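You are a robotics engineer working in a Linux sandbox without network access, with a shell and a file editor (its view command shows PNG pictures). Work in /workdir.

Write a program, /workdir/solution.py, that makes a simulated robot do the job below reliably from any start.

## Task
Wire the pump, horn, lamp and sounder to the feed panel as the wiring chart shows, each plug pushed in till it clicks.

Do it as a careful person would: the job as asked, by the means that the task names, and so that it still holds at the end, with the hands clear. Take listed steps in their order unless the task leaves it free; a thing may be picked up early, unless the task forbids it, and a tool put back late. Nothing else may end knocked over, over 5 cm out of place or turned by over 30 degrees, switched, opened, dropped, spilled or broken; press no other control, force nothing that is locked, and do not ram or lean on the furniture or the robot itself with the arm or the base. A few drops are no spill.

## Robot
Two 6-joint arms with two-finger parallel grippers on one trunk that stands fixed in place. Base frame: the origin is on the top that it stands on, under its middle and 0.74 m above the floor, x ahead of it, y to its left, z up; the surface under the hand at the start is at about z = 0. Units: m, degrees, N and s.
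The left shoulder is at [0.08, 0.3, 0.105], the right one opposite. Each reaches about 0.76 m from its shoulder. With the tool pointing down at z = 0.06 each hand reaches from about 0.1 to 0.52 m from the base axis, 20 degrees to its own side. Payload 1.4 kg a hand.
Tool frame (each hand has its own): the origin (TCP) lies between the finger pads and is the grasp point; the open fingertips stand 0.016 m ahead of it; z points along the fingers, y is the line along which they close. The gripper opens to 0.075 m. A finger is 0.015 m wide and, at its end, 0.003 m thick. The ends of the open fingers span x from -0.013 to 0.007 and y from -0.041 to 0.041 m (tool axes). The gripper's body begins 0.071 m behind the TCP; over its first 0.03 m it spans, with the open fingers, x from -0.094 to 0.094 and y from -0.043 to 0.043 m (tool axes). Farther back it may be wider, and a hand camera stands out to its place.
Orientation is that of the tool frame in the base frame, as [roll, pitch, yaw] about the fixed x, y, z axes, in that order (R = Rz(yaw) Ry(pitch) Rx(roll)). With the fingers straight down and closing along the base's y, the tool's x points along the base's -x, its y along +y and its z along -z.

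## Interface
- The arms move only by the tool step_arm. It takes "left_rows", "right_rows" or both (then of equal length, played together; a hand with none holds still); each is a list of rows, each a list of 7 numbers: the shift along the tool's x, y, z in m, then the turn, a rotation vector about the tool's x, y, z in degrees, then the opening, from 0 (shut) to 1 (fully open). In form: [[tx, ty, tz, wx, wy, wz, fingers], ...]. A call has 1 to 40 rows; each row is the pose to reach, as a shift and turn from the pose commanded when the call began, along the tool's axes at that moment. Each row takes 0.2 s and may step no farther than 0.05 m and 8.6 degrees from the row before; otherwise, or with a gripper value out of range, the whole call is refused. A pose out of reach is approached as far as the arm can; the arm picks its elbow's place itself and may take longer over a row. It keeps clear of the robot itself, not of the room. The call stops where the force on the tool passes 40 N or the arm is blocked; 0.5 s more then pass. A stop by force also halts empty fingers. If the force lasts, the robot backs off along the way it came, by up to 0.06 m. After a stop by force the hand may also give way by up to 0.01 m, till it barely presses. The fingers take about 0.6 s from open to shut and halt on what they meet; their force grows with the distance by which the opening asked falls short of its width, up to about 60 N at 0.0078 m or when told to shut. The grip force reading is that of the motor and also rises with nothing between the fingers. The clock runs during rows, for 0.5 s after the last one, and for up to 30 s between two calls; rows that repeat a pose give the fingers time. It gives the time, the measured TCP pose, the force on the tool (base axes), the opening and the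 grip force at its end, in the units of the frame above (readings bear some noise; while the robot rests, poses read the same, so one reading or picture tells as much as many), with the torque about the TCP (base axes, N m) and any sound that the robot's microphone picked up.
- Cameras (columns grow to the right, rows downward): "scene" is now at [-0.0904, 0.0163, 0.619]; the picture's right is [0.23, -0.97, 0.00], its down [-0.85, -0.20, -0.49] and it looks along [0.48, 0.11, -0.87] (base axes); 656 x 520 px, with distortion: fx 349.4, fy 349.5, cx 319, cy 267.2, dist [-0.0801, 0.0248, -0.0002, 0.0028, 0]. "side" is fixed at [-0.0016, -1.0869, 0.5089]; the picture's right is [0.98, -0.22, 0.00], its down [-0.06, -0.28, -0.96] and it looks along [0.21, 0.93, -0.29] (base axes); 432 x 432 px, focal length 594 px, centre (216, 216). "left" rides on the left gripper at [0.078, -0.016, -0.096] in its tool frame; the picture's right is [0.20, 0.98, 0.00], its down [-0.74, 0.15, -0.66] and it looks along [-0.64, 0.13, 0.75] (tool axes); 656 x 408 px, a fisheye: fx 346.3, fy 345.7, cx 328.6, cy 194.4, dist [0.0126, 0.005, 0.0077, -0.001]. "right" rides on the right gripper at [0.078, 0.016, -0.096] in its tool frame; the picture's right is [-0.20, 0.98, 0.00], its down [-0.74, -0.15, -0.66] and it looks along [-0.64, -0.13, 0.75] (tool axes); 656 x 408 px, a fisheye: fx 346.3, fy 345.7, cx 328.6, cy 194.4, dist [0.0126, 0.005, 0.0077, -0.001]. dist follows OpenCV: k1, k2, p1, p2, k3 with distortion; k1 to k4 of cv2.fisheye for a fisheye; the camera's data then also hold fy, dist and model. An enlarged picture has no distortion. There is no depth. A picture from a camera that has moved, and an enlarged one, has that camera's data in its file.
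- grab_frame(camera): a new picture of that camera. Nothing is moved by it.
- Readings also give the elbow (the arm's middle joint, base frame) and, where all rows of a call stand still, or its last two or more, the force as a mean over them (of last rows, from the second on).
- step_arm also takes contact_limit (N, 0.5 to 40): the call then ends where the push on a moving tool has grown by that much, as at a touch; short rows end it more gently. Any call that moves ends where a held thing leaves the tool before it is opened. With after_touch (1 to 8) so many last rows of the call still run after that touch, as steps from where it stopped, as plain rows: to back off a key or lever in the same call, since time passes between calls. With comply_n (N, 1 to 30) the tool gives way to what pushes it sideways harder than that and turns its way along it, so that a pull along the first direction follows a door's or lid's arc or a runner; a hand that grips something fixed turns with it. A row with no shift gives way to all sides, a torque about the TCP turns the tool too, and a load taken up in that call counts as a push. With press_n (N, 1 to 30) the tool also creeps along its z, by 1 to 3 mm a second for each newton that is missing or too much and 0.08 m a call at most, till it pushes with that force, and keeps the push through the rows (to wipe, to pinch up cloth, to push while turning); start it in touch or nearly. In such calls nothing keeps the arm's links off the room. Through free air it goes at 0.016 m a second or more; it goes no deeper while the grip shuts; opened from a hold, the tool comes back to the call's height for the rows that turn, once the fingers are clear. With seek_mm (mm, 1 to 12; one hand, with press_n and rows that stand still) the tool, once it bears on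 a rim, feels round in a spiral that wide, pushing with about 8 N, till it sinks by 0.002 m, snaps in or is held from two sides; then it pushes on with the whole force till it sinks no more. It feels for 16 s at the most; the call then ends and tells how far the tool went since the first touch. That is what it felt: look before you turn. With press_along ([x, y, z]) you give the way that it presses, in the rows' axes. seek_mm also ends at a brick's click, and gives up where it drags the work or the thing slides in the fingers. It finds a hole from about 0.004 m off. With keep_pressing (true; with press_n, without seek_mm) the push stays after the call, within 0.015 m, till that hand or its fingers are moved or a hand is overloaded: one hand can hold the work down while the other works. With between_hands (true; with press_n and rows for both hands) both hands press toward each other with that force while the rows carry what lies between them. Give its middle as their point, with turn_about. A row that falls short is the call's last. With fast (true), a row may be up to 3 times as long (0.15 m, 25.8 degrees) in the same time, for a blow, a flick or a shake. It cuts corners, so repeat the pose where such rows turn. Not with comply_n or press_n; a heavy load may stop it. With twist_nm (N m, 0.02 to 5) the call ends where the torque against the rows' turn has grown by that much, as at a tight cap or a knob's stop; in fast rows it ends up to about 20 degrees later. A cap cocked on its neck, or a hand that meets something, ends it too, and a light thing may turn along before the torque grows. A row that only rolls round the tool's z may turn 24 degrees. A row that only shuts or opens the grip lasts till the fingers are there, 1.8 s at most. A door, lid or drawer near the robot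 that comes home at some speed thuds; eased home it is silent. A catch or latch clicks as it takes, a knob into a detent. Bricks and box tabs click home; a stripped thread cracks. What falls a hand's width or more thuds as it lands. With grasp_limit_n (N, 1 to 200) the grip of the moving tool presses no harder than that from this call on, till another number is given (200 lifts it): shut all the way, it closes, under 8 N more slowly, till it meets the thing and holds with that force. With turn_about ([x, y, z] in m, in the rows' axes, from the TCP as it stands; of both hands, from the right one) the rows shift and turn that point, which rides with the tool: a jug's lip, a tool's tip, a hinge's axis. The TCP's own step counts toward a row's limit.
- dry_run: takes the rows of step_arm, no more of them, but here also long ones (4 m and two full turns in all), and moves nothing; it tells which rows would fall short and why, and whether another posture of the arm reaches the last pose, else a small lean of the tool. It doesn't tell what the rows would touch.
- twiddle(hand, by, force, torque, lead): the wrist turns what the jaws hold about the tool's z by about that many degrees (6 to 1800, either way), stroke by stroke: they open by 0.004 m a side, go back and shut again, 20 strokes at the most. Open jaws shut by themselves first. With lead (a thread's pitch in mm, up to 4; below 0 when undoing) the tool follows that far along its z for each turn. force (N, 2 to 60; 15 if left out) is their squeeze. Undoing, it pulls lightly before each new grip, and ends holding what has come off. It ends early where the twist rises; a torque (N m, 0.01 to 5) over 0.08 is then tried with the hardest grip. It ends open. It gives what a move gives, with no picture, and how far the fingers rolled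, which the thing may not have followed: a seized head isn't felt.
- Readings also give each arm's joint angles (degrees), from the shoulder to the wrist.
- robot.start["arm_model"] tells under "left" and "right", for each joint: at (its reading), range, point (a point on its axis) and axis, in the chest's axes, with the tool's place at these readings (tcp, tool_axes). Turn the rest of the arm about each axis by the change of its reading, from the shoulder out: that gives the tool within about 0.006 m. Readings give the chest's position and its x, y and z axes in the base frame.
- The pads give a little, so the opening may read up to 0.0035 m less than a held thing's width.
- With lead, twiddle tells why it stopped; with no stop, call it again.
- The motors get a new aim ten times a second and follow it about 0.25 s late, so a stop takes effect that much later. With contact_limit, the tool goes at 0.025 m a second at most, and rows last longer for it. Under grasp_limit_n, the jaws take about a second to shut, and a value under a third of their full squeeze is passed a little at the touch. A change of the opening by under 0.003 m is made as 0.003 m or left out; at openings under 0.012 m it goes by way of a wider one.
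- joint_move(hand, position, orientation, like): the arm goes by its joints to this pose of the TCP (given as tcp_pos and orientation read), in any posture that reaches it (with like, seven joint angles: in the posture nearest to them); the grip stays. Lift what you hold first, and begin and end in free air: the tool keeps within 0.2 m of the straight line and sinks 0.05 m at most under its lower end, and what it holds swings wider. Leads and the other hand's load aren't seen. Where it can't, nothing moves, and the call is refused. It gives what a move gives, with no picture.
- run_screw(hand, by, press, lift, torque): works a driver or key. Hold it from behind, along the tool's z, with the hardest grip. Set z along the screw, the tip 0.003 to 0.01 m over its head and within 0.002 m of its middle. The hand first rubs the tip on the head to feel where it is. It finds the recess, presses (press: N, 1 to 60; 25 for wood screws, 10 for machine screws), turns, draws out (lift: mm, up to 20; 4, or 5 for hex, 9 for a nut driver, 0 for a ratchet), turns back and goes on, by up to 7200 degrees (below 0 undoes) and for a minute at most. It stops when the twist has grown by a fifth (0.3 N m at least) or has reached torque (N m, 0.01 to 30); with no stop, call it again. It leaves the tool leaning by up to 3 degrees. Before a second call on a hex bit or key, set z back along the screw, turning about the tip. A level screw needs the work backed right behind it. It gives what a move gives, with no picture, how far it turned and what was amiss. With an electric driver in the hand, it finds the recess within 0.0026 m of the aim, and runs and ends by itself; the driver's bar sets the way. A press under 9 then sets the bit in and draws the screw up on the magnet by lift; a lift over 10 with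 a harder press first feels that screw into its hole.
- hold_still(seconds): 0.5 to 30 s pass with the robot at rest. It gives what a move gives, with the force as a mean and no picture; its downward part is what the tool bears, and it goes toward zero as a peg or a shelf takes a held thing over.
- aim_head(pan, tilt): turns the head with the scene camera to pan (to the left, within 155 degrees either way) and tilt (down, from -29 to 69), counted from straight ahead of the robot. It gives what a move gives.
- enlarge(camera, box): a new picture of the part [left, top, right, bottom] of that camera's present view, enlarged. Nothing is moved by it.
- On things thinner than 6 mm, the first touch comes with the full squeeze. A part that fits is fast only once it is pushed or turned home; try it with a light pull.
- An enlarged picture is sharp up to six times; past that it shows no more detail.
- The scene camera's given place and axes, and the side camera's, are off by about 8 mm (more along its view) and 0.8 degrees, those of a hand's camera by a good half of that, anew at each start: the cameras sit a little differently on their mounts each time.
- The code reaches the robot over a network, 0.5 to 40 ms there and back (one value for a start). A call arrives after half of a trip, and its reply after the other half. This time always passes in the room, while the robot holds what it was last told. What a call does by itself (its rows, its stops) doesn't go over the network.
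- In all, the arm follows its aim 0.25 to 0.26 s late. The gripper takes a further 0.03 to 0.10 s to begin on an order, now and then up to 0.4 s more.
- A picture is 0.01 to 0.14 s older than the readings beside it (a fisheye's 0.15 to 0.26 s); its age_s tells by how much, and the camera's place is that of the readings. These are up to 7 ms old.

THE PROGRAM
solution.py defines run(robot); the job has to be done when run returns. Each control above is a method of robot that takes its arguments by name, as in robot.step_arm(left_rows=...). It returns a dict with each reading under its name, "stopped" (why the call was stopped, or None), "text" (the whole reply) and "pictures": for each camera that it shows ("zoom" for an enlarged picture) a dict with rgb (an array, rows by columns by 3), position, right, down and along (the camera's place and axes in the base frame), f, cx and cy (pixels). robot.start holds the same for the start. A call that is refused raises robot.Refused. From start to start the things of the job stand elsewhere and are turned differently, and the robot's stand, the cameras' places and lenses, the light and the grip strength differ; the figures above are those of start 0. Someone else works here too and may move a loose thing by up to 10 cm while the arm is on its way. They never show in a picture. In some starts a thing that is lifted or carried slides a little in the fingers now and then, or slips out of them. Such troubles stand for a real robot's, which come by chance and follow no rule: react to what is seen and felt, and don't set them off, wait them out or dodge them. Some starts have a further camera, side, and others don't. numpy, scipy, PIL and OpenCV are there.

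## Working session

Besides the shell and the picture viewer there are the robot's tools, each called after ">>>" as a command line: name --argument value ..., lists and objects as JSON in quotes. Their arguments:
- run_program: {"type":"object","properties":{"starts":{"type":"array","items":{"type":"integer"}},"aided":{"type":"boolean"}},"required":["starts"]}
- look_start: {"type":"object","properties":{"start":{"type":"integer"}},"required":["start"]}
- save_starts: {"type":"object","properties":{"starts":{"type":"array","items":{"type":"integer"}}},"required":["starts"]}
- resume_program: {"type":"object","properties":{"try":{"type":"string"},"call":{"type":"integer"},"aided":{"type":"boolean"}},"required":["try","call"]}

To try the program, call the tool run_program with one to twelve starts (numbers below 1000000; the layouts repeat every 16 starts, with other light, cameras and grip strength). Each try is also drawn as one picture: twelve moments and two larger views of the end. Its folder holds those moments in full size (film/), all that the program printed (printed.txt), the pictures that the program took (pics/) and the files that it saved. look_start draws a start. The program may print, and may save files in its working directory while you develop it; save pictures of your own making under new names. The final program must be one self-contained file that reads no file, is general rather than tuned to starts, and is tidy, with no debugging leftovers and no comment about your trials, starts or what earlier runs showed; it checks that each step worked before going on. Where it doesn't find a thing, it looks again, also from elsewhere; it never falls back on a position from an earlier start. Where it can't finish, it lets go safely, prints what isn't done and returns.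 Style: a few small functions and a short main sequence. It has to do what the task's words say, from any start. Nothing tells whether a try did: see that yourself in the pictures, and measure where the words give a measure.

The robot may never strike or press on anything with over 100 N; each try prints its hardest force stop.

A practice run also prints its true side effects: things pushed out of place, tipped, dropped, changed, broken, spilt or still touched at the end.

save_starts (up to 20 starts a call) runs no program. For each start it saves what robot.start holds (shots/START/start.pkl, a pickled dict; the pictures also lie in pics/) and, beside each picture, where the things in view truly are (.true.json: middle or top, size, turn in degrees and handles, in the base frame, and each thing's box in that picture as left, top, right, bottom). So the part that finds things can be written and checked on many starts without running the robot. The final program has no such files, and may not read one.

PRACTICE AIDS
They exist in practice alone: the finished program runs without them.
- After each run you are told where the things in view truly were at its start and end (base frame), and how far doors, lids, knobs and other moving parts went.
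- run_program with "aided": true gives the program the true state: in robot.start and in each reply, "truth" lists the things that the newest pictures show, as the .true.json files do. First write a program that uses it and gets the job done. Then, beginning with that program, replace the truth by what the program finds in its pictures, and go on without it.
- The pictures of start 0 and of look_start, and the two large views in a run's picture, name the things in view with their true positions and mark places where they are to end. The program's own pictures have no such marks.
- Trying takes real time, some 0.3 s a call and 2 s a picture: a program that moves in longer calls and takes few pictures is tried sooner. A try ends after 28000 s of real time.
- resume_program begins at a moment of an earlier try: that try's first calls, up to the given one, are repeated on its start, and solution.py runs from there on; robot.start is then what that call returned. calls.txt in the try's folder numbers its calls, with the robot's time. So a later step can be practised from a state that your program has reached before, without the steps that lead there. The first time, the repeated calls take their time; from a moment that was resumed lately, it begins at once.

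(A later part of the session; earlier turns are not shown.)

```bash
cd /workdir && ls && cat lib.py && cat base.py && cat e7.py && cat mk.sh
```

```text
base.py
cal.py
cal2.py
e1.py
e2.py
e3.py
e4.py
e5.py
e6.py
e7.py
lib.py
mk.sh
mont.py
pics
runs
shots
sid.py
solution.py
start0
v0.py
views_004_start0.pkl
views_004_start16.pkl
import numpy as np, cv2, json, pickle
from PIL import Image
from scipy.spatial.transform import Rotation as Rot
from scipy.optimize import least_squares
np.set_printoptions(precision=4,suppress=True,linewidth=160)
def load(path):
    d=json.load(open(path.replace('.png','.json')))
    d={k:(np.array(v) if isinstance(v,list) else v) for k,v in d.items()}
    d['rgb']=np.array(Image.open(path).convert('RGB'))
    return d
def axes(p): 
    return Rot.from_matrix(np.column_stack([p['right'],p['down'],p['along']])).as_matrix()
def K(p): return np.array([[p['f'],0,p['cx']],[0,p.get('fy',p['f']),p['cy']],[0,0,1.]])
def proj(p,X):
    X=np.atleast_2d(X).astype(float); c=(X-p['position'])@axes(p)
    m=p.get('model')
    if m=='fisheye': return cv2.fisheye.projectPoints(c[:,None],np.zeros(3),np.zeros(3),K(p),np.array(p['dist'],float))[0][:,0]
    return cv2.projectPoints(c,np.zeros(3),np.zeros(3),K(p),np.array(p['dist'],float) if m else None)[0][:,0]
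def ray(p,uv):
    uv=np.atleast_2d(uv).astype(float)[:,None]; m=p.get('model')
    if m=='fisheye': n=cv2.fisheye.undistortPoints(uv,K(p),np.array(p['dist'],float))[:,0]
    else: n=cv2.undistortPoints(uv,K(p),np.array(p['dist'],float) if m else None)[:,0]
    d=np.c_[n,np.ones(len(n))]@axes(p).T
    return d/np.linalg.norm(d,axis=1,keepdims=True)
def hit(p,uv,ax,val):
    d=ray(p,uv); return p['position']+d*((val-p['position'][ax])/d[:,ax])[:,None]
class Kin:
    def __init__(s,m,chest):
        keep=[0,1,3,4,5,6]
        s.at=np.radians(m['at'])[keep]; s.rng=np.radians(m['range'])[keep]
        s.pt=np.array(m['point'])[keep]+chest; s.ax=np.array(m['axis'])[keep]; s.ax/=np.linalg.norm(s.ax,axis=1)[:,None]
        s.tcp=np.array(m['tcp'])+chest; s.R=Rot.from_matrix(np.array(m['tool_axes']).T).as_matrix()
    def fk(s,q):
        R=np.eye(3); t=np.zeros(3); J=[]; 
        for a,p,d in zip(s.ax,s.pt,q-s.at):
            J.append((R@a,R@p+t))
            r=cv2.Rodrigues(a*d)[0]; t=t+R@(p-r@p); R=R@r
        P=R@s.tcp+t
        return P,R@s.R,np.array([np.r_[np.cross(a,P-p),a] for a,p in J]).T
    def ik(s,P,R,q=None):
        if q is None:
            q=s.at.copy(); q[0]=np.arctan2(P[1]-s.pt[0][1],P[0]-s.pt[0][0])*s.ax[0][2]
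        for i in range(60):
            p,r,J=s.fk(q); e=np.r_[P-p,cv2.Rodrigues(R@r.T)[0][:,0]]
            if np.abs(e).max()<1e-4: break
            W=np.diag([1,1,1,.2,.2,.2]); A=W@J
            dq=np.linalg.solve(A.T@A+1e-4*np.eye(6),A.T@W@e)
            q=q+dq/max(1,np.abs(dq).max()/0.4)
            q[2]=np.clip(q[2],0.03,np.radians(175))
        margin=np.degrees(np.minimum(q-s.rng[:,0],s.rng[:,1]-q))
        return q,(margin if np.abs(e).max()<1e-3 else -99+0*margin)
def toolR(yaw,tilt=0,roll=0):
    "yaw: heading of pin; tilt: fingers lean forward; roll about pin axis"
    return (Rot.from_euler('z',yaw,degrees=True)*Rot.from_euler('x',roll,degrees=True)*Rot.from_euler('y',-tilt,degrees=True)).as_matrix()@np.diag([-1.,1,-1])
import numpy as np, cv2, pickle, json
from scipy.spatial.transform import Rotation as Rot
np.set_printoptions(precision=4,suppress=True,linewidth=160)
def toolR(yaw,tilt=0,roll=0):
    return (Rot.from_euler('z',yaw,degrees=True)*Rot.from_euler('x',roll,degrees=True)*Rot.from_euler('y',-tilt,degrees=True)).as_matrix()@np.diag([-1.,1,-1])
class Hand:
    def __init__(s,robot,name):
        s.robot=robot; s.name=name; s.r=robot.start; s.grip=min(1,s.r[name+'_finger_gap']/0.075)
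    def get(s,k): return np.array(s.r[s.name+'_'+k])
    @property
    def P(s): return s.get('tcp_pos')
    @property
    def R(s): return Rot.from_euler('xyz',s.get('orientation'),degrees=True).as_matrix()
    def step(s,rows,**kw):
        s.r=s.robot.step_arm(**{s.name+'_rows':[[float(v) for v in r] for r in rows]},**kw)
        if s.r['stopped']: print('STOP',s.r['stopped'])
        return s.r
    def move(s,P,R=None,speed=0.035,hold=0,**kw):
        R0=s.R; R=R0 if R is None else R
        d=R0.T@(np.array(P)-s.P); w=Rot.from_matrix(R0.T@R).as_rotvec(degrees=True)
        n=int(max(1,np.ceil(np.linalg.norm(d)/speed),np.ceil(np.linalg.norm(w)/8)))
        rows=[[*(d*(i+1)/n),*(w*(i+1)/n),s.grip] for i in range(n)]
        return s.step(rows+[rows[-1]]*hold,**kw)
    def jaws(s,g,**kw):
        s.grip=g; return s.step([[0]*6+[g]],**kw)
    def err(s,P,R): return 1000*(s.P-P), Rot.from_matrix(s.R@R.T).as_rotvec(degrees=True)
class Kin:
    def __init__(s,m,chest):
        keep=[0,1,3,4,5,6]
        s.at=np.radians(m['at'])[keep]; s.rng=np.radians(m['range'])[keep]
        s.pt=np.array(m['point'])[keep]+chest; s.ax=np.array(m['axis'])[keep]; s.ax/=np.linalg.norm(s.ax,axis=1)[:,None]
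        s.tcp=np.array(m['tcp'])+chest; s.R=Rot.from_matrix(np.array(m['tool_axes']).T).as_matrix()
    def fk(s,q):
        R=np.eye(3); t=np.zeros(3); J=[]; 
        for a,p,d in zip(s.ax,s.pt,q-s.at):
            J.append((R@a,R@p+t))
            r=cv2.Rodrigues(a*d)[0]; t=t+R@(p-r@p); R=R@r
        P=R@s.tcp+t
        return P,R@s.R,np.array([np.r_[np.cross(a,P-p),a] for a,p in J]).T
    def ik(s,P,R,q=None):
        if q is None:
            q=s.at.copy(); q[0]=np.arctan2(P[1]-s.pt[0][1],P[0]-s.pt[0][0])*s.ax[0][2]
        for i in range(60):
            p,r,J=s.fk(q); e=np.r_[P-p,cv2.Rodrigues(R@r.T)[0][:,0]]
            if np.abs(e).max()<1e-4: break
            W=np.diag([1,1,1,.2,.2,.2]); A=W@J
            dq=np.linalg.solve(A.T@A+1e-4*np.eye(6),A.T@W@e)
            q=q+dq/max(1,np.abs(dq).max()/0.4)
            q[2]=np.clip(q[2],0.03,np.radians(175))
        margin=np.degrees(np.minimum(q-s.rng[:,0],s.rng[:,1]-q))
        return q,(margin if np.abs(e).max()<1e-3 else -99+0*margin)
AM= {'left': {'at': [0.3, 24.82, 0.0, 73.04, 81.66, 89.56, 0.67], 'range': [[-148.0, 173.0], [-88.0, 118.0], [0.0, 0.0], [2.0, 175.0], [-88.0, 88.0], [2.0, 178.0], [-118.0, 118.0]], 'point': [[0.06, 0.3, -0.0409], [0.08, 0.2999, 0.0], [0.08, 0.2999, 0.0], [0.1908, 0.2993, 0.2396], [0.4417, 0.2979, 0.2656], [0.4819, 0.2978, 0.1919], [0.4426, 0.2977, 0.1563]], 'axis': [[0.0, 0.0, -1.0], [0.0053, 1.0, 0.0], [0.0, 0.0, 0.0], [0.0053, 1.0, 0.0], [0.0053, 1.0, 0.0], [1.0, -0.0053, 0.0084], [-0.0083, 0.0078, 0.9999]], 'slides': [False, False, False, False, False, False, False], 'tcp': [0.3997, 0.2964, 0.0249], 'tool_axes': [[-0.9999, -0.0063, -0.0083], [-0.0063, 1.0, -0.0078], [0.0083, -0.0078, -0.9999]]}, 'right': {'at': [0.22, 24.79, 0.0, 72.93, 81.79, 89.62, 0.71], 'range': [[-148.0, 173.0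], [-88.0, 118.0], [0.0, 0.0], [2.0, 175.0], [-88.0, 88.0], [2.0, 178.0], [-118.0, 118.0]], 'point': [[0.06, -0.3, -0.0409], [0.08, -0.2999, 0.0], [0.08, -0.2999, 0.0], [0.1907, -0.2995, 0.2397], [0.4415, -0.2985, 0.2662], [0.4817, -0.2984, 0.1926], [0.4425, -0.2983, 0.1569]], 'axis': [[0.0, 0.0, 1.0], [-0.0038, 1.0, 0.0], [0.0, 0.0, 0.0], [-0.0038, 1.0, 0.0], [-0.0038, 1.0, 0.0], [-1.0, -0.0038, -0.0084], [0.0084, 0.0067, -0.9999]], 'slides': [False, False, False, False, False, False, False], 'tcp': [0.3996, -0.2971, 0.0256], 'tool_axes': [[-0.9999, 0.0086, -0.0083], [0.0086, 0.9999, 0.0068], [0.0084, 0.0067, -0.9999]]}}
TIP=np.array([0.007,0,0.016])
def short(r):
    return ' | '.join(l for l in r['text'].split('\n') if not l.startswith(('time','left_','right_','chest','head','left joints','right joints')))
def plug(r,c,P):
    t=[t for t in r['truth'] if t['name']==c+' plug']
    t=min(t,key=lambda t:np.linalg.norm(np.array(t['centre'])-P)); return np.array(t['centre']),t['yaw'],t['tilt']
def zoom(h): return h.robot.enlarge(camera=h.name,box=[248,70,408,230])
KP=np.array([400,400,400,25,25,25.])
def lean(h,F,dx=0):
    k=Kin(AM[h.name],np.array([0,0,0.105])); q=np.radians(h.get('joint angles'))[[0,1,3,4,5,6]]
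    P,R,J=k.fk(q); dq=J.T@np.r_[F,0,0,0]/KP+np.linalg.solve(J,[dx,0,0,0,0,0])
    P2,R2,_=k.fk(q+dq); return [*(R.T@(P2-P)),*Rot.from_matrix(R.T@R2).as_rotvec(degrees=True),h.grip]
def swing(h,qd):
    k=Kin(AM[h.name],np.array([0,0,0.105])); q=np.radians(h.get('joint angles'))[[0,1,3,4,5,6]]; g=np.radians(qd)
    n=int(np.ceil(np.abs(g-q).max()/np.radians(4.5))); P,R,_=k.fk(q); rows=[]
    for i in range(1,n+1):
        P2,R2,_=k.fk(q+(g-q)*i/n); rows.append([*(R.T@(P2-P)),*Rot.from_matrix(R.T@R2).as_rotvec(degrees=True),h.grip])
    h.step(rows+[rows[-1]]*2)
def pix(p,X):
    c=(np.array(X)-p['position'])@np.c_[p['right'],p['down'],p['along']]
    return cv2.projectPoints(c,np.zeros(3),np.zeros(3),np.array([[p['f'],0,p['cx']],[0,p['fy'],p['cy']],[0,0,1.]]),np.array(p['dist'],float))[0][:,0]
def bbox(p,X):
    u=pix(p,X); lo=np.maximum(u.min(0),0); hi=np.minimum(u.max(0),[656,520]); return [int(v) for v in (*lo,*hi)]
def run(robot):
    robot.aim_head(pan=0,tilt=57)
    for name,sg in (('left',1),('right',-1)):
        h=Hand(robot,name); h.grip=0.6
        h.move(h.P+[-0.03,0,0.02],toolR(0,8))
        swing(h,(15,-15,115,60,90,15)); robot.enlarge(camera=name,box=[228,60,428,260])
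        swing(h,(-100,15,85,55,90,0))
    p=robot.grab_frame(camera='scene')['pictures']['scene']
    for y in (0.27,-0.27):
        robot.enlarge(camera='scene',box=bbox(p,[(x,y+dy,z) for x,z in((0.05,0),(0.47,0.06)) for dy in (-0.31,0.31)]))
    robot.enlarge(camera='scene',box=bbox(p,[(x,0.04+dy,z) for x,z in((0.45,0),(0.68,0.28)) for dy in (-0.28,0.28)]))
#!/bin/bash
cat base.py $1 > solution.py
```

```bash
cd /workdir && ls runs runs/013_start1 runs/013_start1/pics && cat v0.py && cat mont.py
```

```text
runs:
002_start14
003_start0
004_start0
004_start16
005_start0
006_start0
007_start0
008_start0
009_start0
010_start0
011_start0
012_start0
013_start1
013_start10
013_start2
013_start3
013_start4
013_start5
013_start6
013_start8

runs/013_start1:
calls.txt
film
film.png
pics
printed.txt
solution.py

runs/013_start1/pics:
000_left.json
000_left.png
000_right.json
000_right.png
000_scene.json
000_scene.png
000_side.json
000_side.png
004_zoom.json
004_zoom.png
009_zoom.json
009_zoom.png
012_scene.json
012_scene.png
013_zoom.json
013_zoom.png
014_zoom.json
014_zoom.png
015_zoom.json
015_zoom.png
from lib import *
def rings(p):
    g=cv2.GaussianBlur(p['rgb'].astype(np.float32).mean(2),(0,0),0.6)
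    g=cv2.resize(g,None,fx=2,fy=2,interpolation=cv2.INTER_CUBIC)
    out=[]
    for th in (50,70,90,110,130,150):
        cs,H=cv2.findContours((g>th).astype(np.uint8),cv2.RETR_CCOMP,cv2.CHAIN_APPROX_NONE)
        if H is None: continue
        for c,h in zip(cs,H[0]):
            if h[3]<0 or len(c)<5: continue
            o=cs[h[3]]
            if len(o)<30 or len(o)>1500: continue
            (x,y),(a,b),an=cv2.fitEllipse(o); A=cv2.contourArea(o); ah=cv2.contourArea(c)
            q=(o[:,0]-[x,y])@cv2.getRotationMatrix2D((0,0),an,1)[:,:2].T/[a/2,b/2]
            res=np.abs(np.linalg.norm(q,axis=1)-1).mean()
            if res<0.035 and 0.03<ah/A<0.3 and np.linalg.norm(c[:,0].mean(0)-[x,y])<0.12*a and a/b>0.3:
                out.append(((x-.5)/2,(y-.5)/2,a/2,b/2,res,ah/A))
    out.sort(key=lambda r:r[4]); keep=[]
    for r in out:
        if all(np.hypot(r[0]-k[0],r[1]-k[1])>r[2]/2 for k in keep): keep.append(r)
    return np.array(keep).reshape(-1,6)
CH={'orange':(0.43,-0.68),'grey':(-0.15,0.21),'brown':(0.28,-0.14),'purple':(0.36,0.97)}
def chroma(p):
    im=cv2.GaussianBlur(p['rgb'].astype(np.float32),(0,0),0.7)+4
    hsv=cv2.cvtColor(p['rgb'],cv2.COLOR_RGB2HSV)
    m=(hsv[...,0]>8)&(hsv[...,0]<28)&(hsv[...,1]>25)&(hsv[...,1]<130)&(hsv[...,2]>80)
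    l=np.log(im/np.median(im[m],0))
    return l[...,0]-l[...,1],l[...,2]-l[...,1],l.mean(2)
def masks(p):
    a,b,v=chroma(p)
    return {'orange':(a>0.22)&(b<-0.3)&(v>-0.65)&(a<-b*1.1),'purple':(a>0.12)&(b>0.5),'brown':(a>0.15)&(b>-0.45)&(b<0.1)&(v<-0.15)&(a>-b*1.1),'grey':(a<-0.08)&(b>0.13)&(b<0.45)&(v>-0.8)}
if __name__=='__main__':
    P='runs/004_start0/pics/'; T=[]
    for f in ('012_left','042_left','080_right','120_zoom'):
        p=load(P+f+'.png'); m=masks(p); o=p['rgb']//3
        for k,c in zip(('orange','purple','brown','grey'),((255,160,0),(200,0,255),(255,0,0),(0,255,255))): o[m[k]]=c
        for r in rings(p): cv2.circle(o,(int(r[0]),int(r[1])),int(r[3]/2),(0,255,0),2)
        print(f,rings(p)[:,5]**.5)
        Image.fromarray(o).save(f'pics/t_{f}.png'); T.append(f'pics/t_{f}.png')
    import mont; mont.mont(T,'pics/a.png',2,0.8)
import sys
from PIL import Image, ImageDraw
def mont(files,out,cols=2,scale=1.0):
    ims=[Image.open(f).convert('RGB') for f in files]
    w=int(max(i.width for i in ims)*scale); h=int(max(i.height for i in ims)*scale)
    M=Image.new('RGB',(w*cols,h*((len(ims)+cols-1)//cols)))
    for k,i in enumerate(ims):
        i=i.resize((int(i.width*scale),int(i.height*scale)),Image.LANCZOS)
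        ImageDraw.Draw(i).text((3,3),'/'.join(files[k].split('/')[-1:]),fill=(255,0,0))
        M.paste(i,((k%cols)*w,(k//cols)*h))
    M.save(out)
if __name__=='__main__':
    mont(sys.argv[4:],sys.argv[1],int(sys.argv[2]),float(sys.argv[3]))
```

```bash
cd /workdir && python mont.py pics/a.png 4 0.5 runs/013_start{1,2,3,4}/pics/004_zoom.png runs/013_start{1,2,3,4}/pics/009_zoom.png && python mont.py pics/b.png 2 1 runs/013_start1/pics/01{2_scene,3_zoom,4_zoom,5_zoom}.png
```

```text
(no output)
```

View /workdir/pics/a.png

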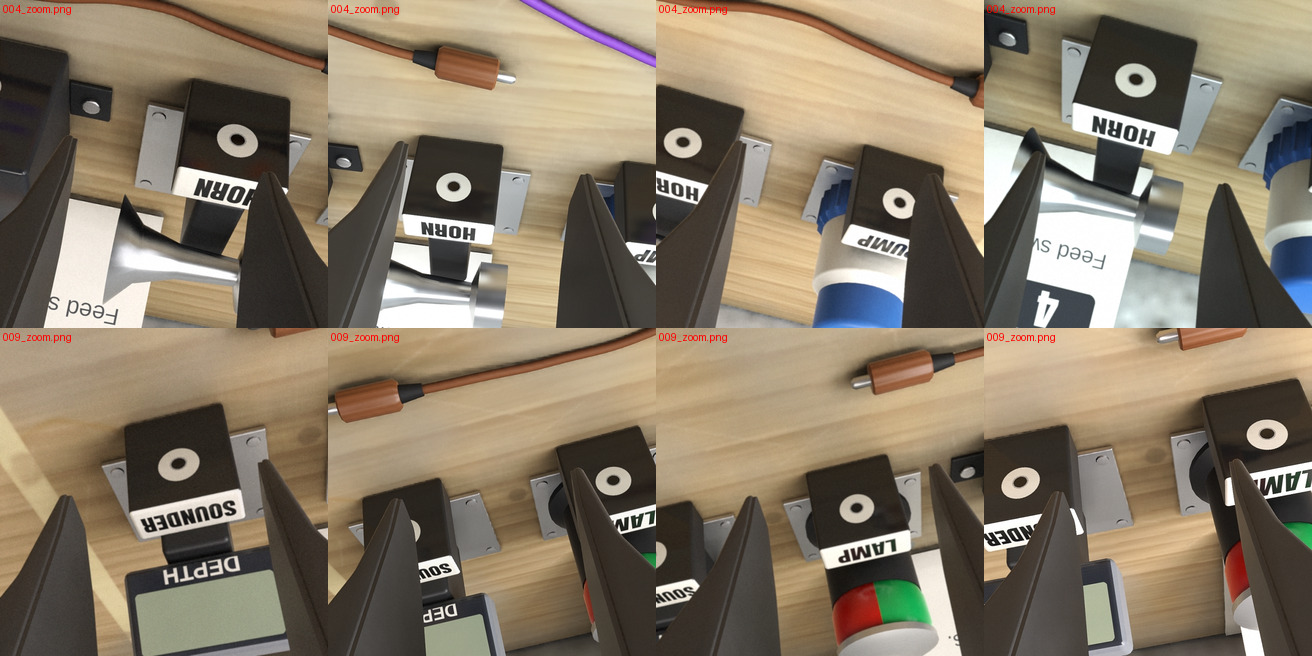

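View /workdir/pics/b.png

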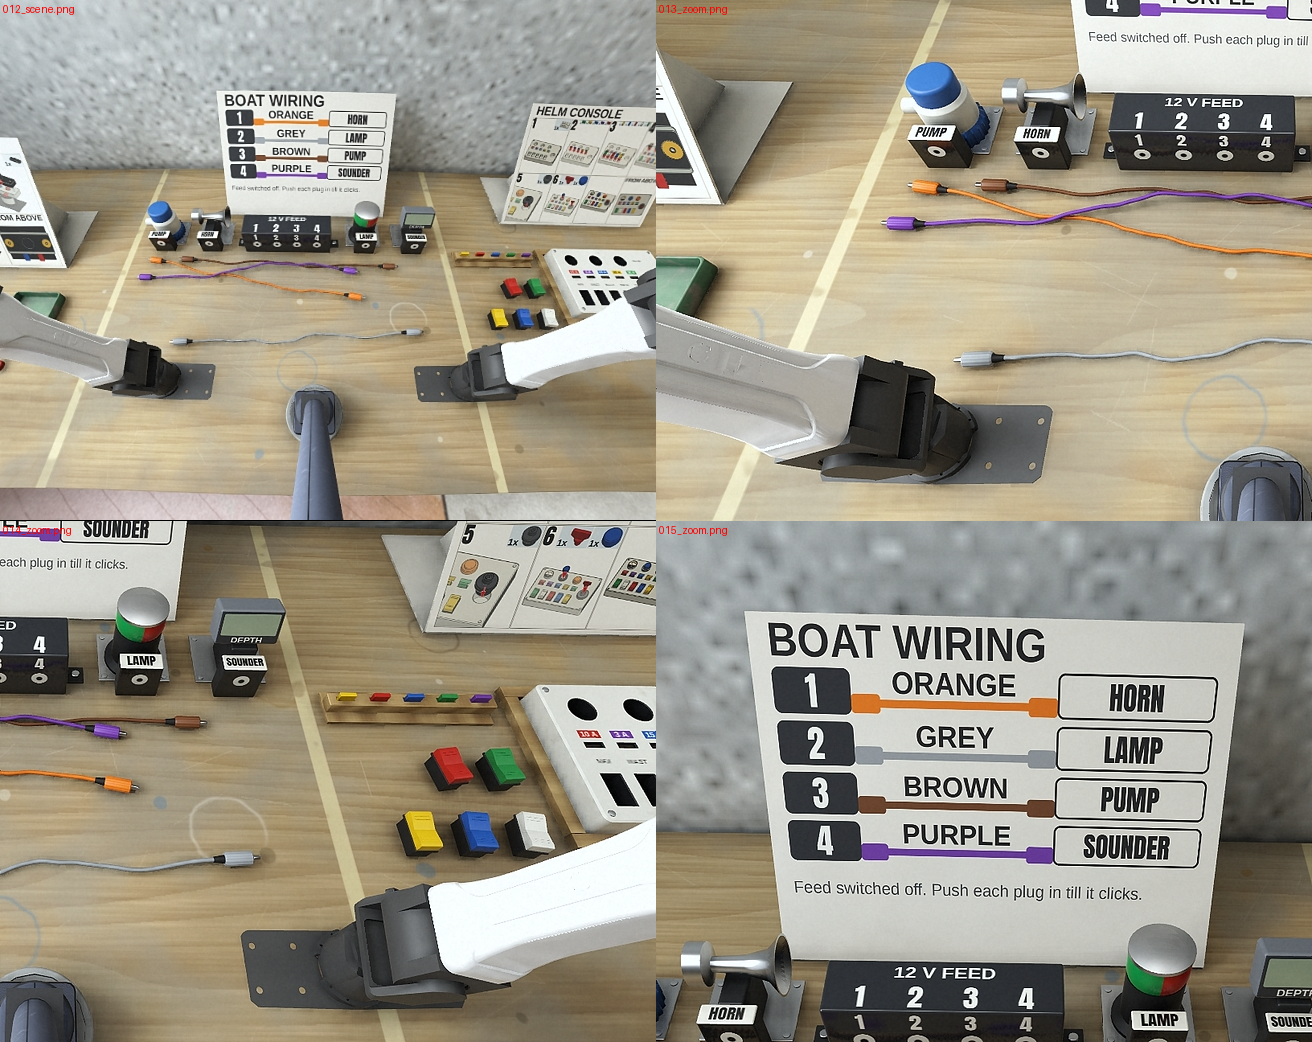

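```bash
cd /workdir && ls runs/007_start0/pics runs/009_start0/pics runs/012_start0/pics | grep zoom.png; cat runs/007_start0/calls.txt | cut -c1-110 | head -40; cat e6.py
```

```text
008_zoom.png
012_zoom.png
014_zoom.png
016_zoom.png
022_zoom.png
024_zoom.png
026_zoom.png
029_zoom.png
031_zoom.png
034_zoom.png
037_zoom.png
039_zoom.png
041_zoom.png
044_zoom.png
047_zoom.png
023_zoom.png
024_zoom.png
037_zoom.png
042_zoom.png
053_zoom.png
056_zoom.png
058_zoom.png
055_zoom.png
069_zoom.png
072_zoom.png
075_zoom.png
076_zoom.png
1 1.2 s aim_head
2 2.6 s step_arm
3 5.5 s step_arm
4 6.7 s step_arm
5 7.8 s step_arm
6 7.8 s grab_frame
7 7.9 s enlarge
8 8.9 s step_arm
9 10.9 s step_arm
10 10.9 s enlarge
11 11.9 s step_arm
12 11.9 s enlarge
13 12.9 s step_arm
14 12.9 s enlarge
15 15.9 s step_arm
16 15.9 s grab_frame
17 16.0 s grab_frame
18 17.3 s step_arm
19 17.4 s enlarge
20 18.5 s step_arm
21 18.6 s enlarge
22 19.7 s step_arm
23 19.8 s enlarge
24 20.9 s step_arm
25 21.0 s enlarge
26 22.1 s step_arm
27 22.2 s enlarge
28 22.2 s grab_frame
29 24.4 s step_arm
30 24.4 s enlarge
31 26.6 s step_arm
32 26.6 s enlarge
33 28.8 s step_arm
34 28.9 s enlarge
35 31.0 s step_arm
36 31.1 s enlarge
37 33.2 s step_arm
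38 33.3 s enlarge
39 34.2 s step_arm
40 35.2 s step_arm
def run(robot):
    h=Hand(robot,'left'); h.grip=0
    zoom(h)
    for n in range(10):
        row=np.array(lean(h,[3,0,0],0.0006)); r=h.step([row*[.5,.5,.5,.5,.5,.5,1],row,row,row]); print(3*n+3,short(r),h.P+h.R@TIP,h.get('mean force'),h.get('wrist_torque'),plug(r,'purple',h.P))
        if 'click' in r['text']: print([k for k in r if not k.startswith(('left','right'))],r['stopped']); break
    zoom(h)
    r=h.step([lean(h,[(-3*n-27)*f,0,0]) for f in np.arange(1,9)/8],); print(short(r),h.P+h.R@TIP,h.get('contact_force'),plug(r,'purple',h.P))
    h.jaws(0.4); print(h.P+h.R@TIP); zoom(h); h.move(h.P+[-0.01,0,0.04],hold=2); print(plug(zoom(h),'purple',h.P)); robot.enlarge(camera='scene',box=[240,190,400,300])
```

```bash
cd /workdir && python mont.py pics/a.png 3 0.68 runs/007_start0/pics/0{08,12,14,16,22,26}_zoom.png
```

```text
(no output)
```

View /workdir/pics/a.png

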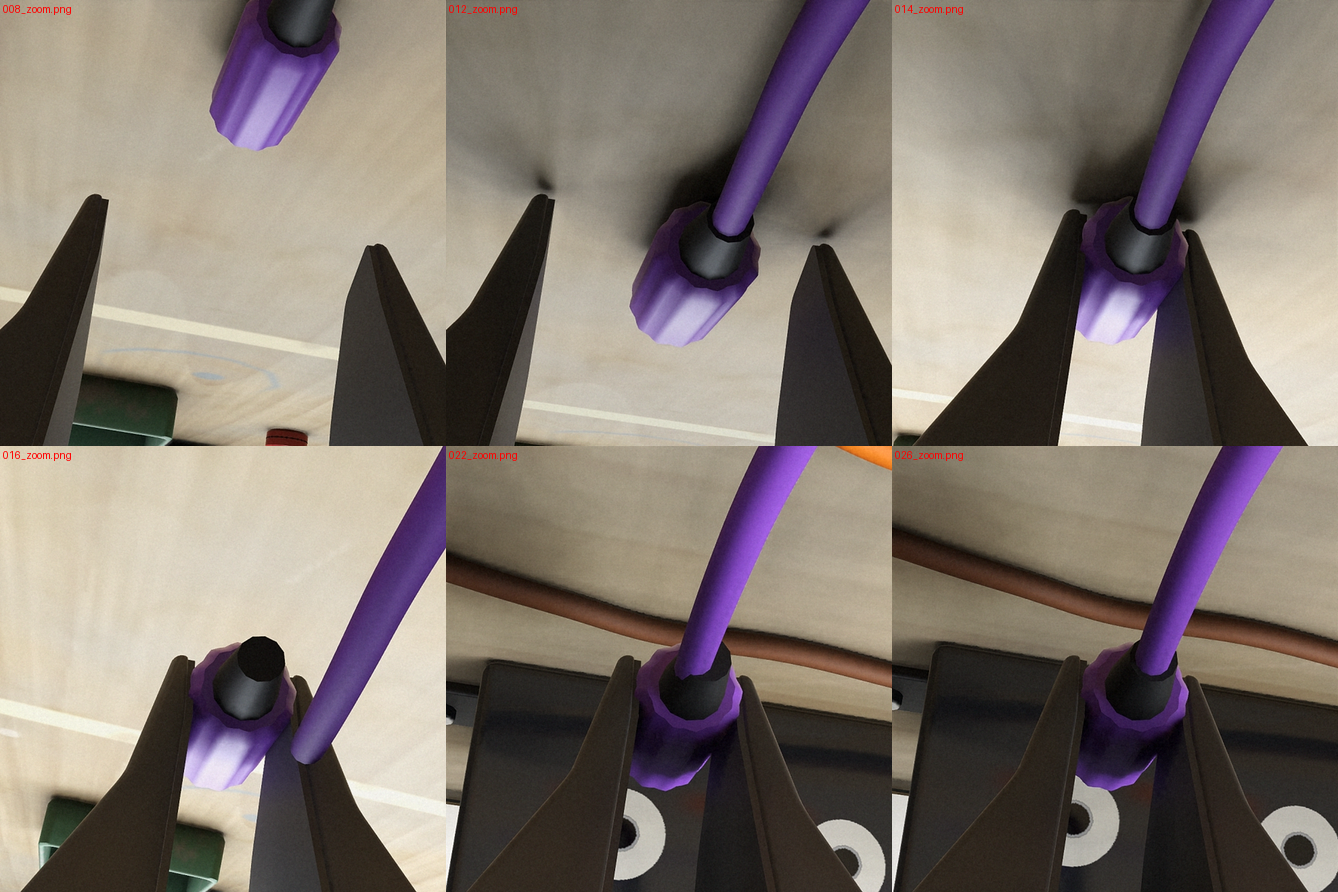

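```bash
cd /workdir && cat cal.py cal2.py | cut -c1-220; time python cal2.py 2>&1 | tail -30 | cut -c1-220; cat e4.py | cut -c1-200 | head -30
```

```text
from v0 import *
import sys,glob
TR={'orange':[(0.355,0.285,82),(0.291,-0.2,-97)],'grey':[(0.183,0.322,88),(0.17,-0.168,-91)],'brown':[(0.398,0.294,88),(0.385,-0.195,-91)],'purple':[(0.234,0.329,90),(0.234,-0.16,-90)]}
PL=[(c,np.array([x+0.002*np.cos(np.radians(a)),y+0.002*np.sin(np.radians(a)),0.0075])) for c in TR for x,y,a in TR[c]]
def plugobs(p,tol):
    M=masks(p); a,b,v=chroma(p); M['orange']|=(a>0.15)&(b<-0.2)&(v>-0.1); out=[]
    for c,X in PL:
        if (X-p['position'])@p['along']<0.03: continue
        s=p['f']/np.linalg.norm(X-p['position']); uv=proj(p,X)[0]
        k=int(0.009*s)|1; m=cv2.morphologyEx(M[c].astype(np.uint8),cv2.MORPH_CLOSE,np.ones((3,3)))
        m=cv2.morphologyEx(m,cv2.MORPH_OPEN,cv2.getStructuringElement(cv2.MORPH_ELLIPSE,(k,k)))
        n,l,st,ce=cv2.connectedComponentsWithStats(m)
        for i in range(1,n):
            x,y,w,h,A=st[i]
            if np.linalg.norm(ce[i]-uv)<tol*s and 0.6<A/(0.03*0.015*s*s)<1.4 and x>1 and y>1 and x+w<654 and y+h<m.shape[0]-2: out.append((X,ce[i]))
    return out
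def moved(p,x):
    q=dict(p); R=Rot.from_rotvec(x[3:]).as_matrix(); q['position']=p['position']+x[:3]
    for k in ('right','down','along'): q[k]=R@p[k]
    return q
if __name__=='__main__':
  for run in ('004_start0','004_start16'):
    zs=[load(f) for f in sorted(glob.glob(f'runs/{run}/pics/*zoom.png'))]
    ob=[(p,X,uv) for p in zs for X,uv in plugobs(p,0.03)]
    r=least_squares(lambda x:np.concatenate([proj(moved(p,x),X)[0]-uv for p,X,uv in ob]+[x[:3]/0.008*.5,x[3:]/0.014*.5]),np.zeros(6))
    print(len(ob),r.x,np.abs(r.fun).max())
    for p in zs:
        rr=rings(p); rr=rr[np.argsort(rr[:,0])]; print(hit(moved(p,r.x),rr[:,:2],2,0.031), rr[:,3]/p['f']*((hit(moved(p,r.x),rr[:,:2],2,0.031)-p['position'])@p['along']))
from cal import *
YS=0.12+np.array([.31,.19,.072,.024,-.024,-.072,-.19,-.31])
SK=np.c_[np.full(8,0.428),YS,np.full(8,0.030)]
def views(run):
    log=pickle.load(open(f'runs/{run}/log.pkl','rb')); out=[]
    for name,r,p in log:
        ob=plugobs(p,0.035)
        for g in rings(p):
            d=ray(p,g[:2])[0]; V=SK-p['position']; e=np.linalg.norm(np.cross(V,d),axis=1); i=e.argmin()
            if e[i]<0.03 and 0.7<g[3]/p['f']*np.linalg.norm(V[i])/0.02<1.4: ob.append((SK[i],g[:2]))
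        out.append((name,r,p,ob))
    return out
if __name__=='__main__':
  np.set_printoptions(precision=1)
  for run in ('004_start0','004_start16'):
    V=views(run); pickle.dump(V,open(f'views_{run}.pkl','wb'))
    for name,r,p,ob in V:
        if len(ob)<4: print(name,'few',len(ob)); continue
        X=np.array([o[0] for o in ob]); uv=np.array([o[1] for o in ob])
        f=least_squares(lambda x:np.r_[(proj(moved(p,x),X)-uv).ravel(),x[:3]/0.03,x[3:]/0.2],np.zeros(6),loss='soft_l1')
        T=np.array(r[name+'_tcp_pos']); dT=f.x[:3]+Rot.from_rotvec(f.x[3:]).apply(T-p['position'])+p['position']-T
        print(name[0],np.array(r[name+'_joint angles'])[[0,1,3,4,5,6]].astype(int),len(ob),'cam',f.x[:3]*1e3,'tcp',dT*1e3,'rot',np.degrees(f.x[3:]),'res %.1f'%np.abs(f.fun).max())
r [ 38  21  92  49 102  36] 5 cam [14.2 -5.9  2.5] tcp [ 9.3 -3.4 -5.7] rot [-1.5  4.7  2.4] res 0.5
r [ 40   8 101  70  90  40] 6 cam [10.8 -2.1  0. ] tcp [ 8.5 -1.7 -1.9] rot [-1.1  1.6  1.7] res 1.5
r [ 64   9  88  67 116  61] 9 cam [10.  -4.6 -6.8] tcp [10.5 -2.9 -6.3] rot [-2.5  0.1  1.7] res 2.2
right few 3
r [ 34   6 102  79 108 116] 5 cam [-2.2 -2.6 -5.3] tcp [ 3.  -3.7 -3. ] rot [-1.3  0.4  3. ] res 2.5
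r [ 16 -14 122  71  90  96] 4 cam [ 0.4 -1.  -6.7] tcp [ 2.5 -4.2 -4. ] rot [-1.9  0.7  2.3] res 1.0
r [ 39   0 105  54  88  -5] 5 cam [24.8 -3.  13.5] tcp [15.6 -1.5  3.5] rot [-1.4  5.8  2.1] res 0.8
r [ 21  -4 114  51  97  20] 4 cam [17.6 -5.4  7.9] tcp [12.1 -1.7 -1.3] rot [-0.9  5.1  2.6] res 0.6
l [ -6  -9 118  50  87  -6] 6 cam [-3.1 -4.9  1. ] tcp [-4.6 -3.  -1. ] rot [-0.1  1.1  1.1] res 1.9
l [ 21  -4 114  51  97  20] 4 cam [-1.7 -1.4 -0.6] tcp [-3.   1.1 -2.2] rot [0.5 0.9 1. ] res 0.1
l [ 44  15  92  58 103  42] 7 cam [-0.  -0.  -1.5] tcp [-1.2  2.9 -2.6] rot [1.2 0.8 0.8] res 0.2
l [ 30  14 103  45 100  29] 5 cam [-0.9 -0.5 -1.4] tcp [-2.1  2.5 -2.6] rot [0.9 0.8 1.1] res 0.1
l [ 37   5 104  70  90  37] 6 cam [ 2.3 -3.7  0.7] tcp [0.7 1.  0.4] rot [1.6 0.6 1.5] res 1.9
l [ 51 -14 112  62 112  47] 9 cam [11.9  0.5 18.3] tcp [7.6 3.2 9.3] rot [1.2 4.8 0.9] res 0.6
l [  7 -12 115  64 105  51] 5 cam [-0.9 -0.5  1.7] tcp [-2.3 -0.4  0.4] rot [-0.3  0.8  0.4] res 1.9
left few 3
l [-21 -14 123  71  90  68] 4 cam [ 7.  -1.4  5.4] tcp [ 2.8 -3.3  4.7] rot [-0.9  1.7  1. ] res 0.5
l [ 21 -10 114  57  81 -22] 7 cam [-0.6  5.3  3.9] tcp [-1.9  7.4  0.2] rot [0.6 2.  0.9] res 5.0
l [ -6  -8 118  50  87  -6] 6 cam [-3.1 -5.2  1.6] tcp [-4.8 -3.5 -0.8] rot [-0.2  1.3  1.1] res 2.1
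right few 3
r [ 38   6 102  54 102  36] 4 cam [23.7 -9.7  0.9] tcp [18.4 -8.2 -7.8] rot [-1.9  5.   2. ] res 0.8
r [ 53  33  65  68 105  52] 6 cam [23.1 -9.7 -3.5] tcp [ 18.9  -8.2 -10.4] rot [-2.2  4.1  2.2] res 0.8
r [ 38  21  92  49 102  36] 5 cam [  2.1 -34.6  -2.3] tcp [  1.  -15.4  -6.2] rot [2.1 2.  9. ] res 31.8
r [ 40   8 101  70  90  40] 5 cam [ 13.   -8.1 -11.9] tcp [ 11.2  -7.9 -13.4] rot [-1.4  1.4  1.9] res 1.6
r [ 64   9  89  67 116  60] 9 cam [18.2 -8.9 -9.6] tcp [ 18.   -7.7 -10.6] rot [-2.8  0.9  1.6] res 1.9
right few 3
r [ 34   6 102  79 107 116] 5 cam [ -4.3 -12.2 -11.3] tcp [ -0.  -12.8  -9.9] rot [-0.8  1.1  2.9] res 2.4
r [ 16 -14 123  71  89  95] 4 cam [ -3.   -6.2 -15. ] tcp [ -1.5  -9.2 -12.5] rot [-1.8  1.3  2.6] res 1.1
r [ 39   0 105  54  88  -5] 6 cam [32.  -0.3  8.8] tcp [22.3 -0.2 -2.6] rot [-2.1  6.4  1.9] res 1.1
right few 3
TIP=np.array([0.007,0,0.016])
def run(robot):
    h=Hand(robot,'left'); log=[]
    C=[h.P,h.R]
    def go(P,R,tag,n=None,hold=0):
        d=C[1].T@(np.array(P)-C[0]); w=Rot.from_matrix(C[1].T@R).as_rotvec(degrees=True)
        n=n or int(max(1,np.ceil(np.linalg.norm(d)/0.035),np.ceil(np.linalg.norm(w)/8)))
        rows=[[*(d*(i+1)/n),*(w*(i+1)/n),0] for i in range(n)]
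        r=h.step(rows+[rows[-1]]*hold); C[0]=np.array(P); C[1]=R
        log.append((tag,C[0],C[1],{k:v for k,v in r.items() if k!='pictures'}))
    R=toolR(0,35); P=np.array([0.38,0.12,0.06])
    go((0.3,0.33,0.12),toolR(0,25),'far'); go(P,R,'far')
    for i in range(3): go(P,R,'zero')
    for i in range(2): go(P,R,'zero5',hold=4)
    for ax in (2,1,0):
        for s in (1,1,1,1,-1,-1,-1,-1,2,2,-2,-2,4,-4):
            P=P+np.eye(3)[ax]*s*0.001; go(P,R,f'{"xyz"[ax]}{s}')
    for i in range(6):
        P=P+[0.003,0,0]; go(P,R,'x3',n=3)
    P=np.array([0.38,0.12,0.04]); go(P,R,'far',hold=3)
    for i in range(8):
        P=P+[0.008,0,0.002*(i>3)]; go(P,R,'push',n=3)
    for i in range(3): go(P,R,'zero5',hold=4)
    for i in range(8):
        P=P-[0.008,0,0]; go(P,R,'back',n=3)
    pickle.dump((robot.start['arm_model'],robot.start['chest position'],log),open('log.pkl','wb'))
real	0m3.981s
user	0m3.821s
sys	0m0.441s
```

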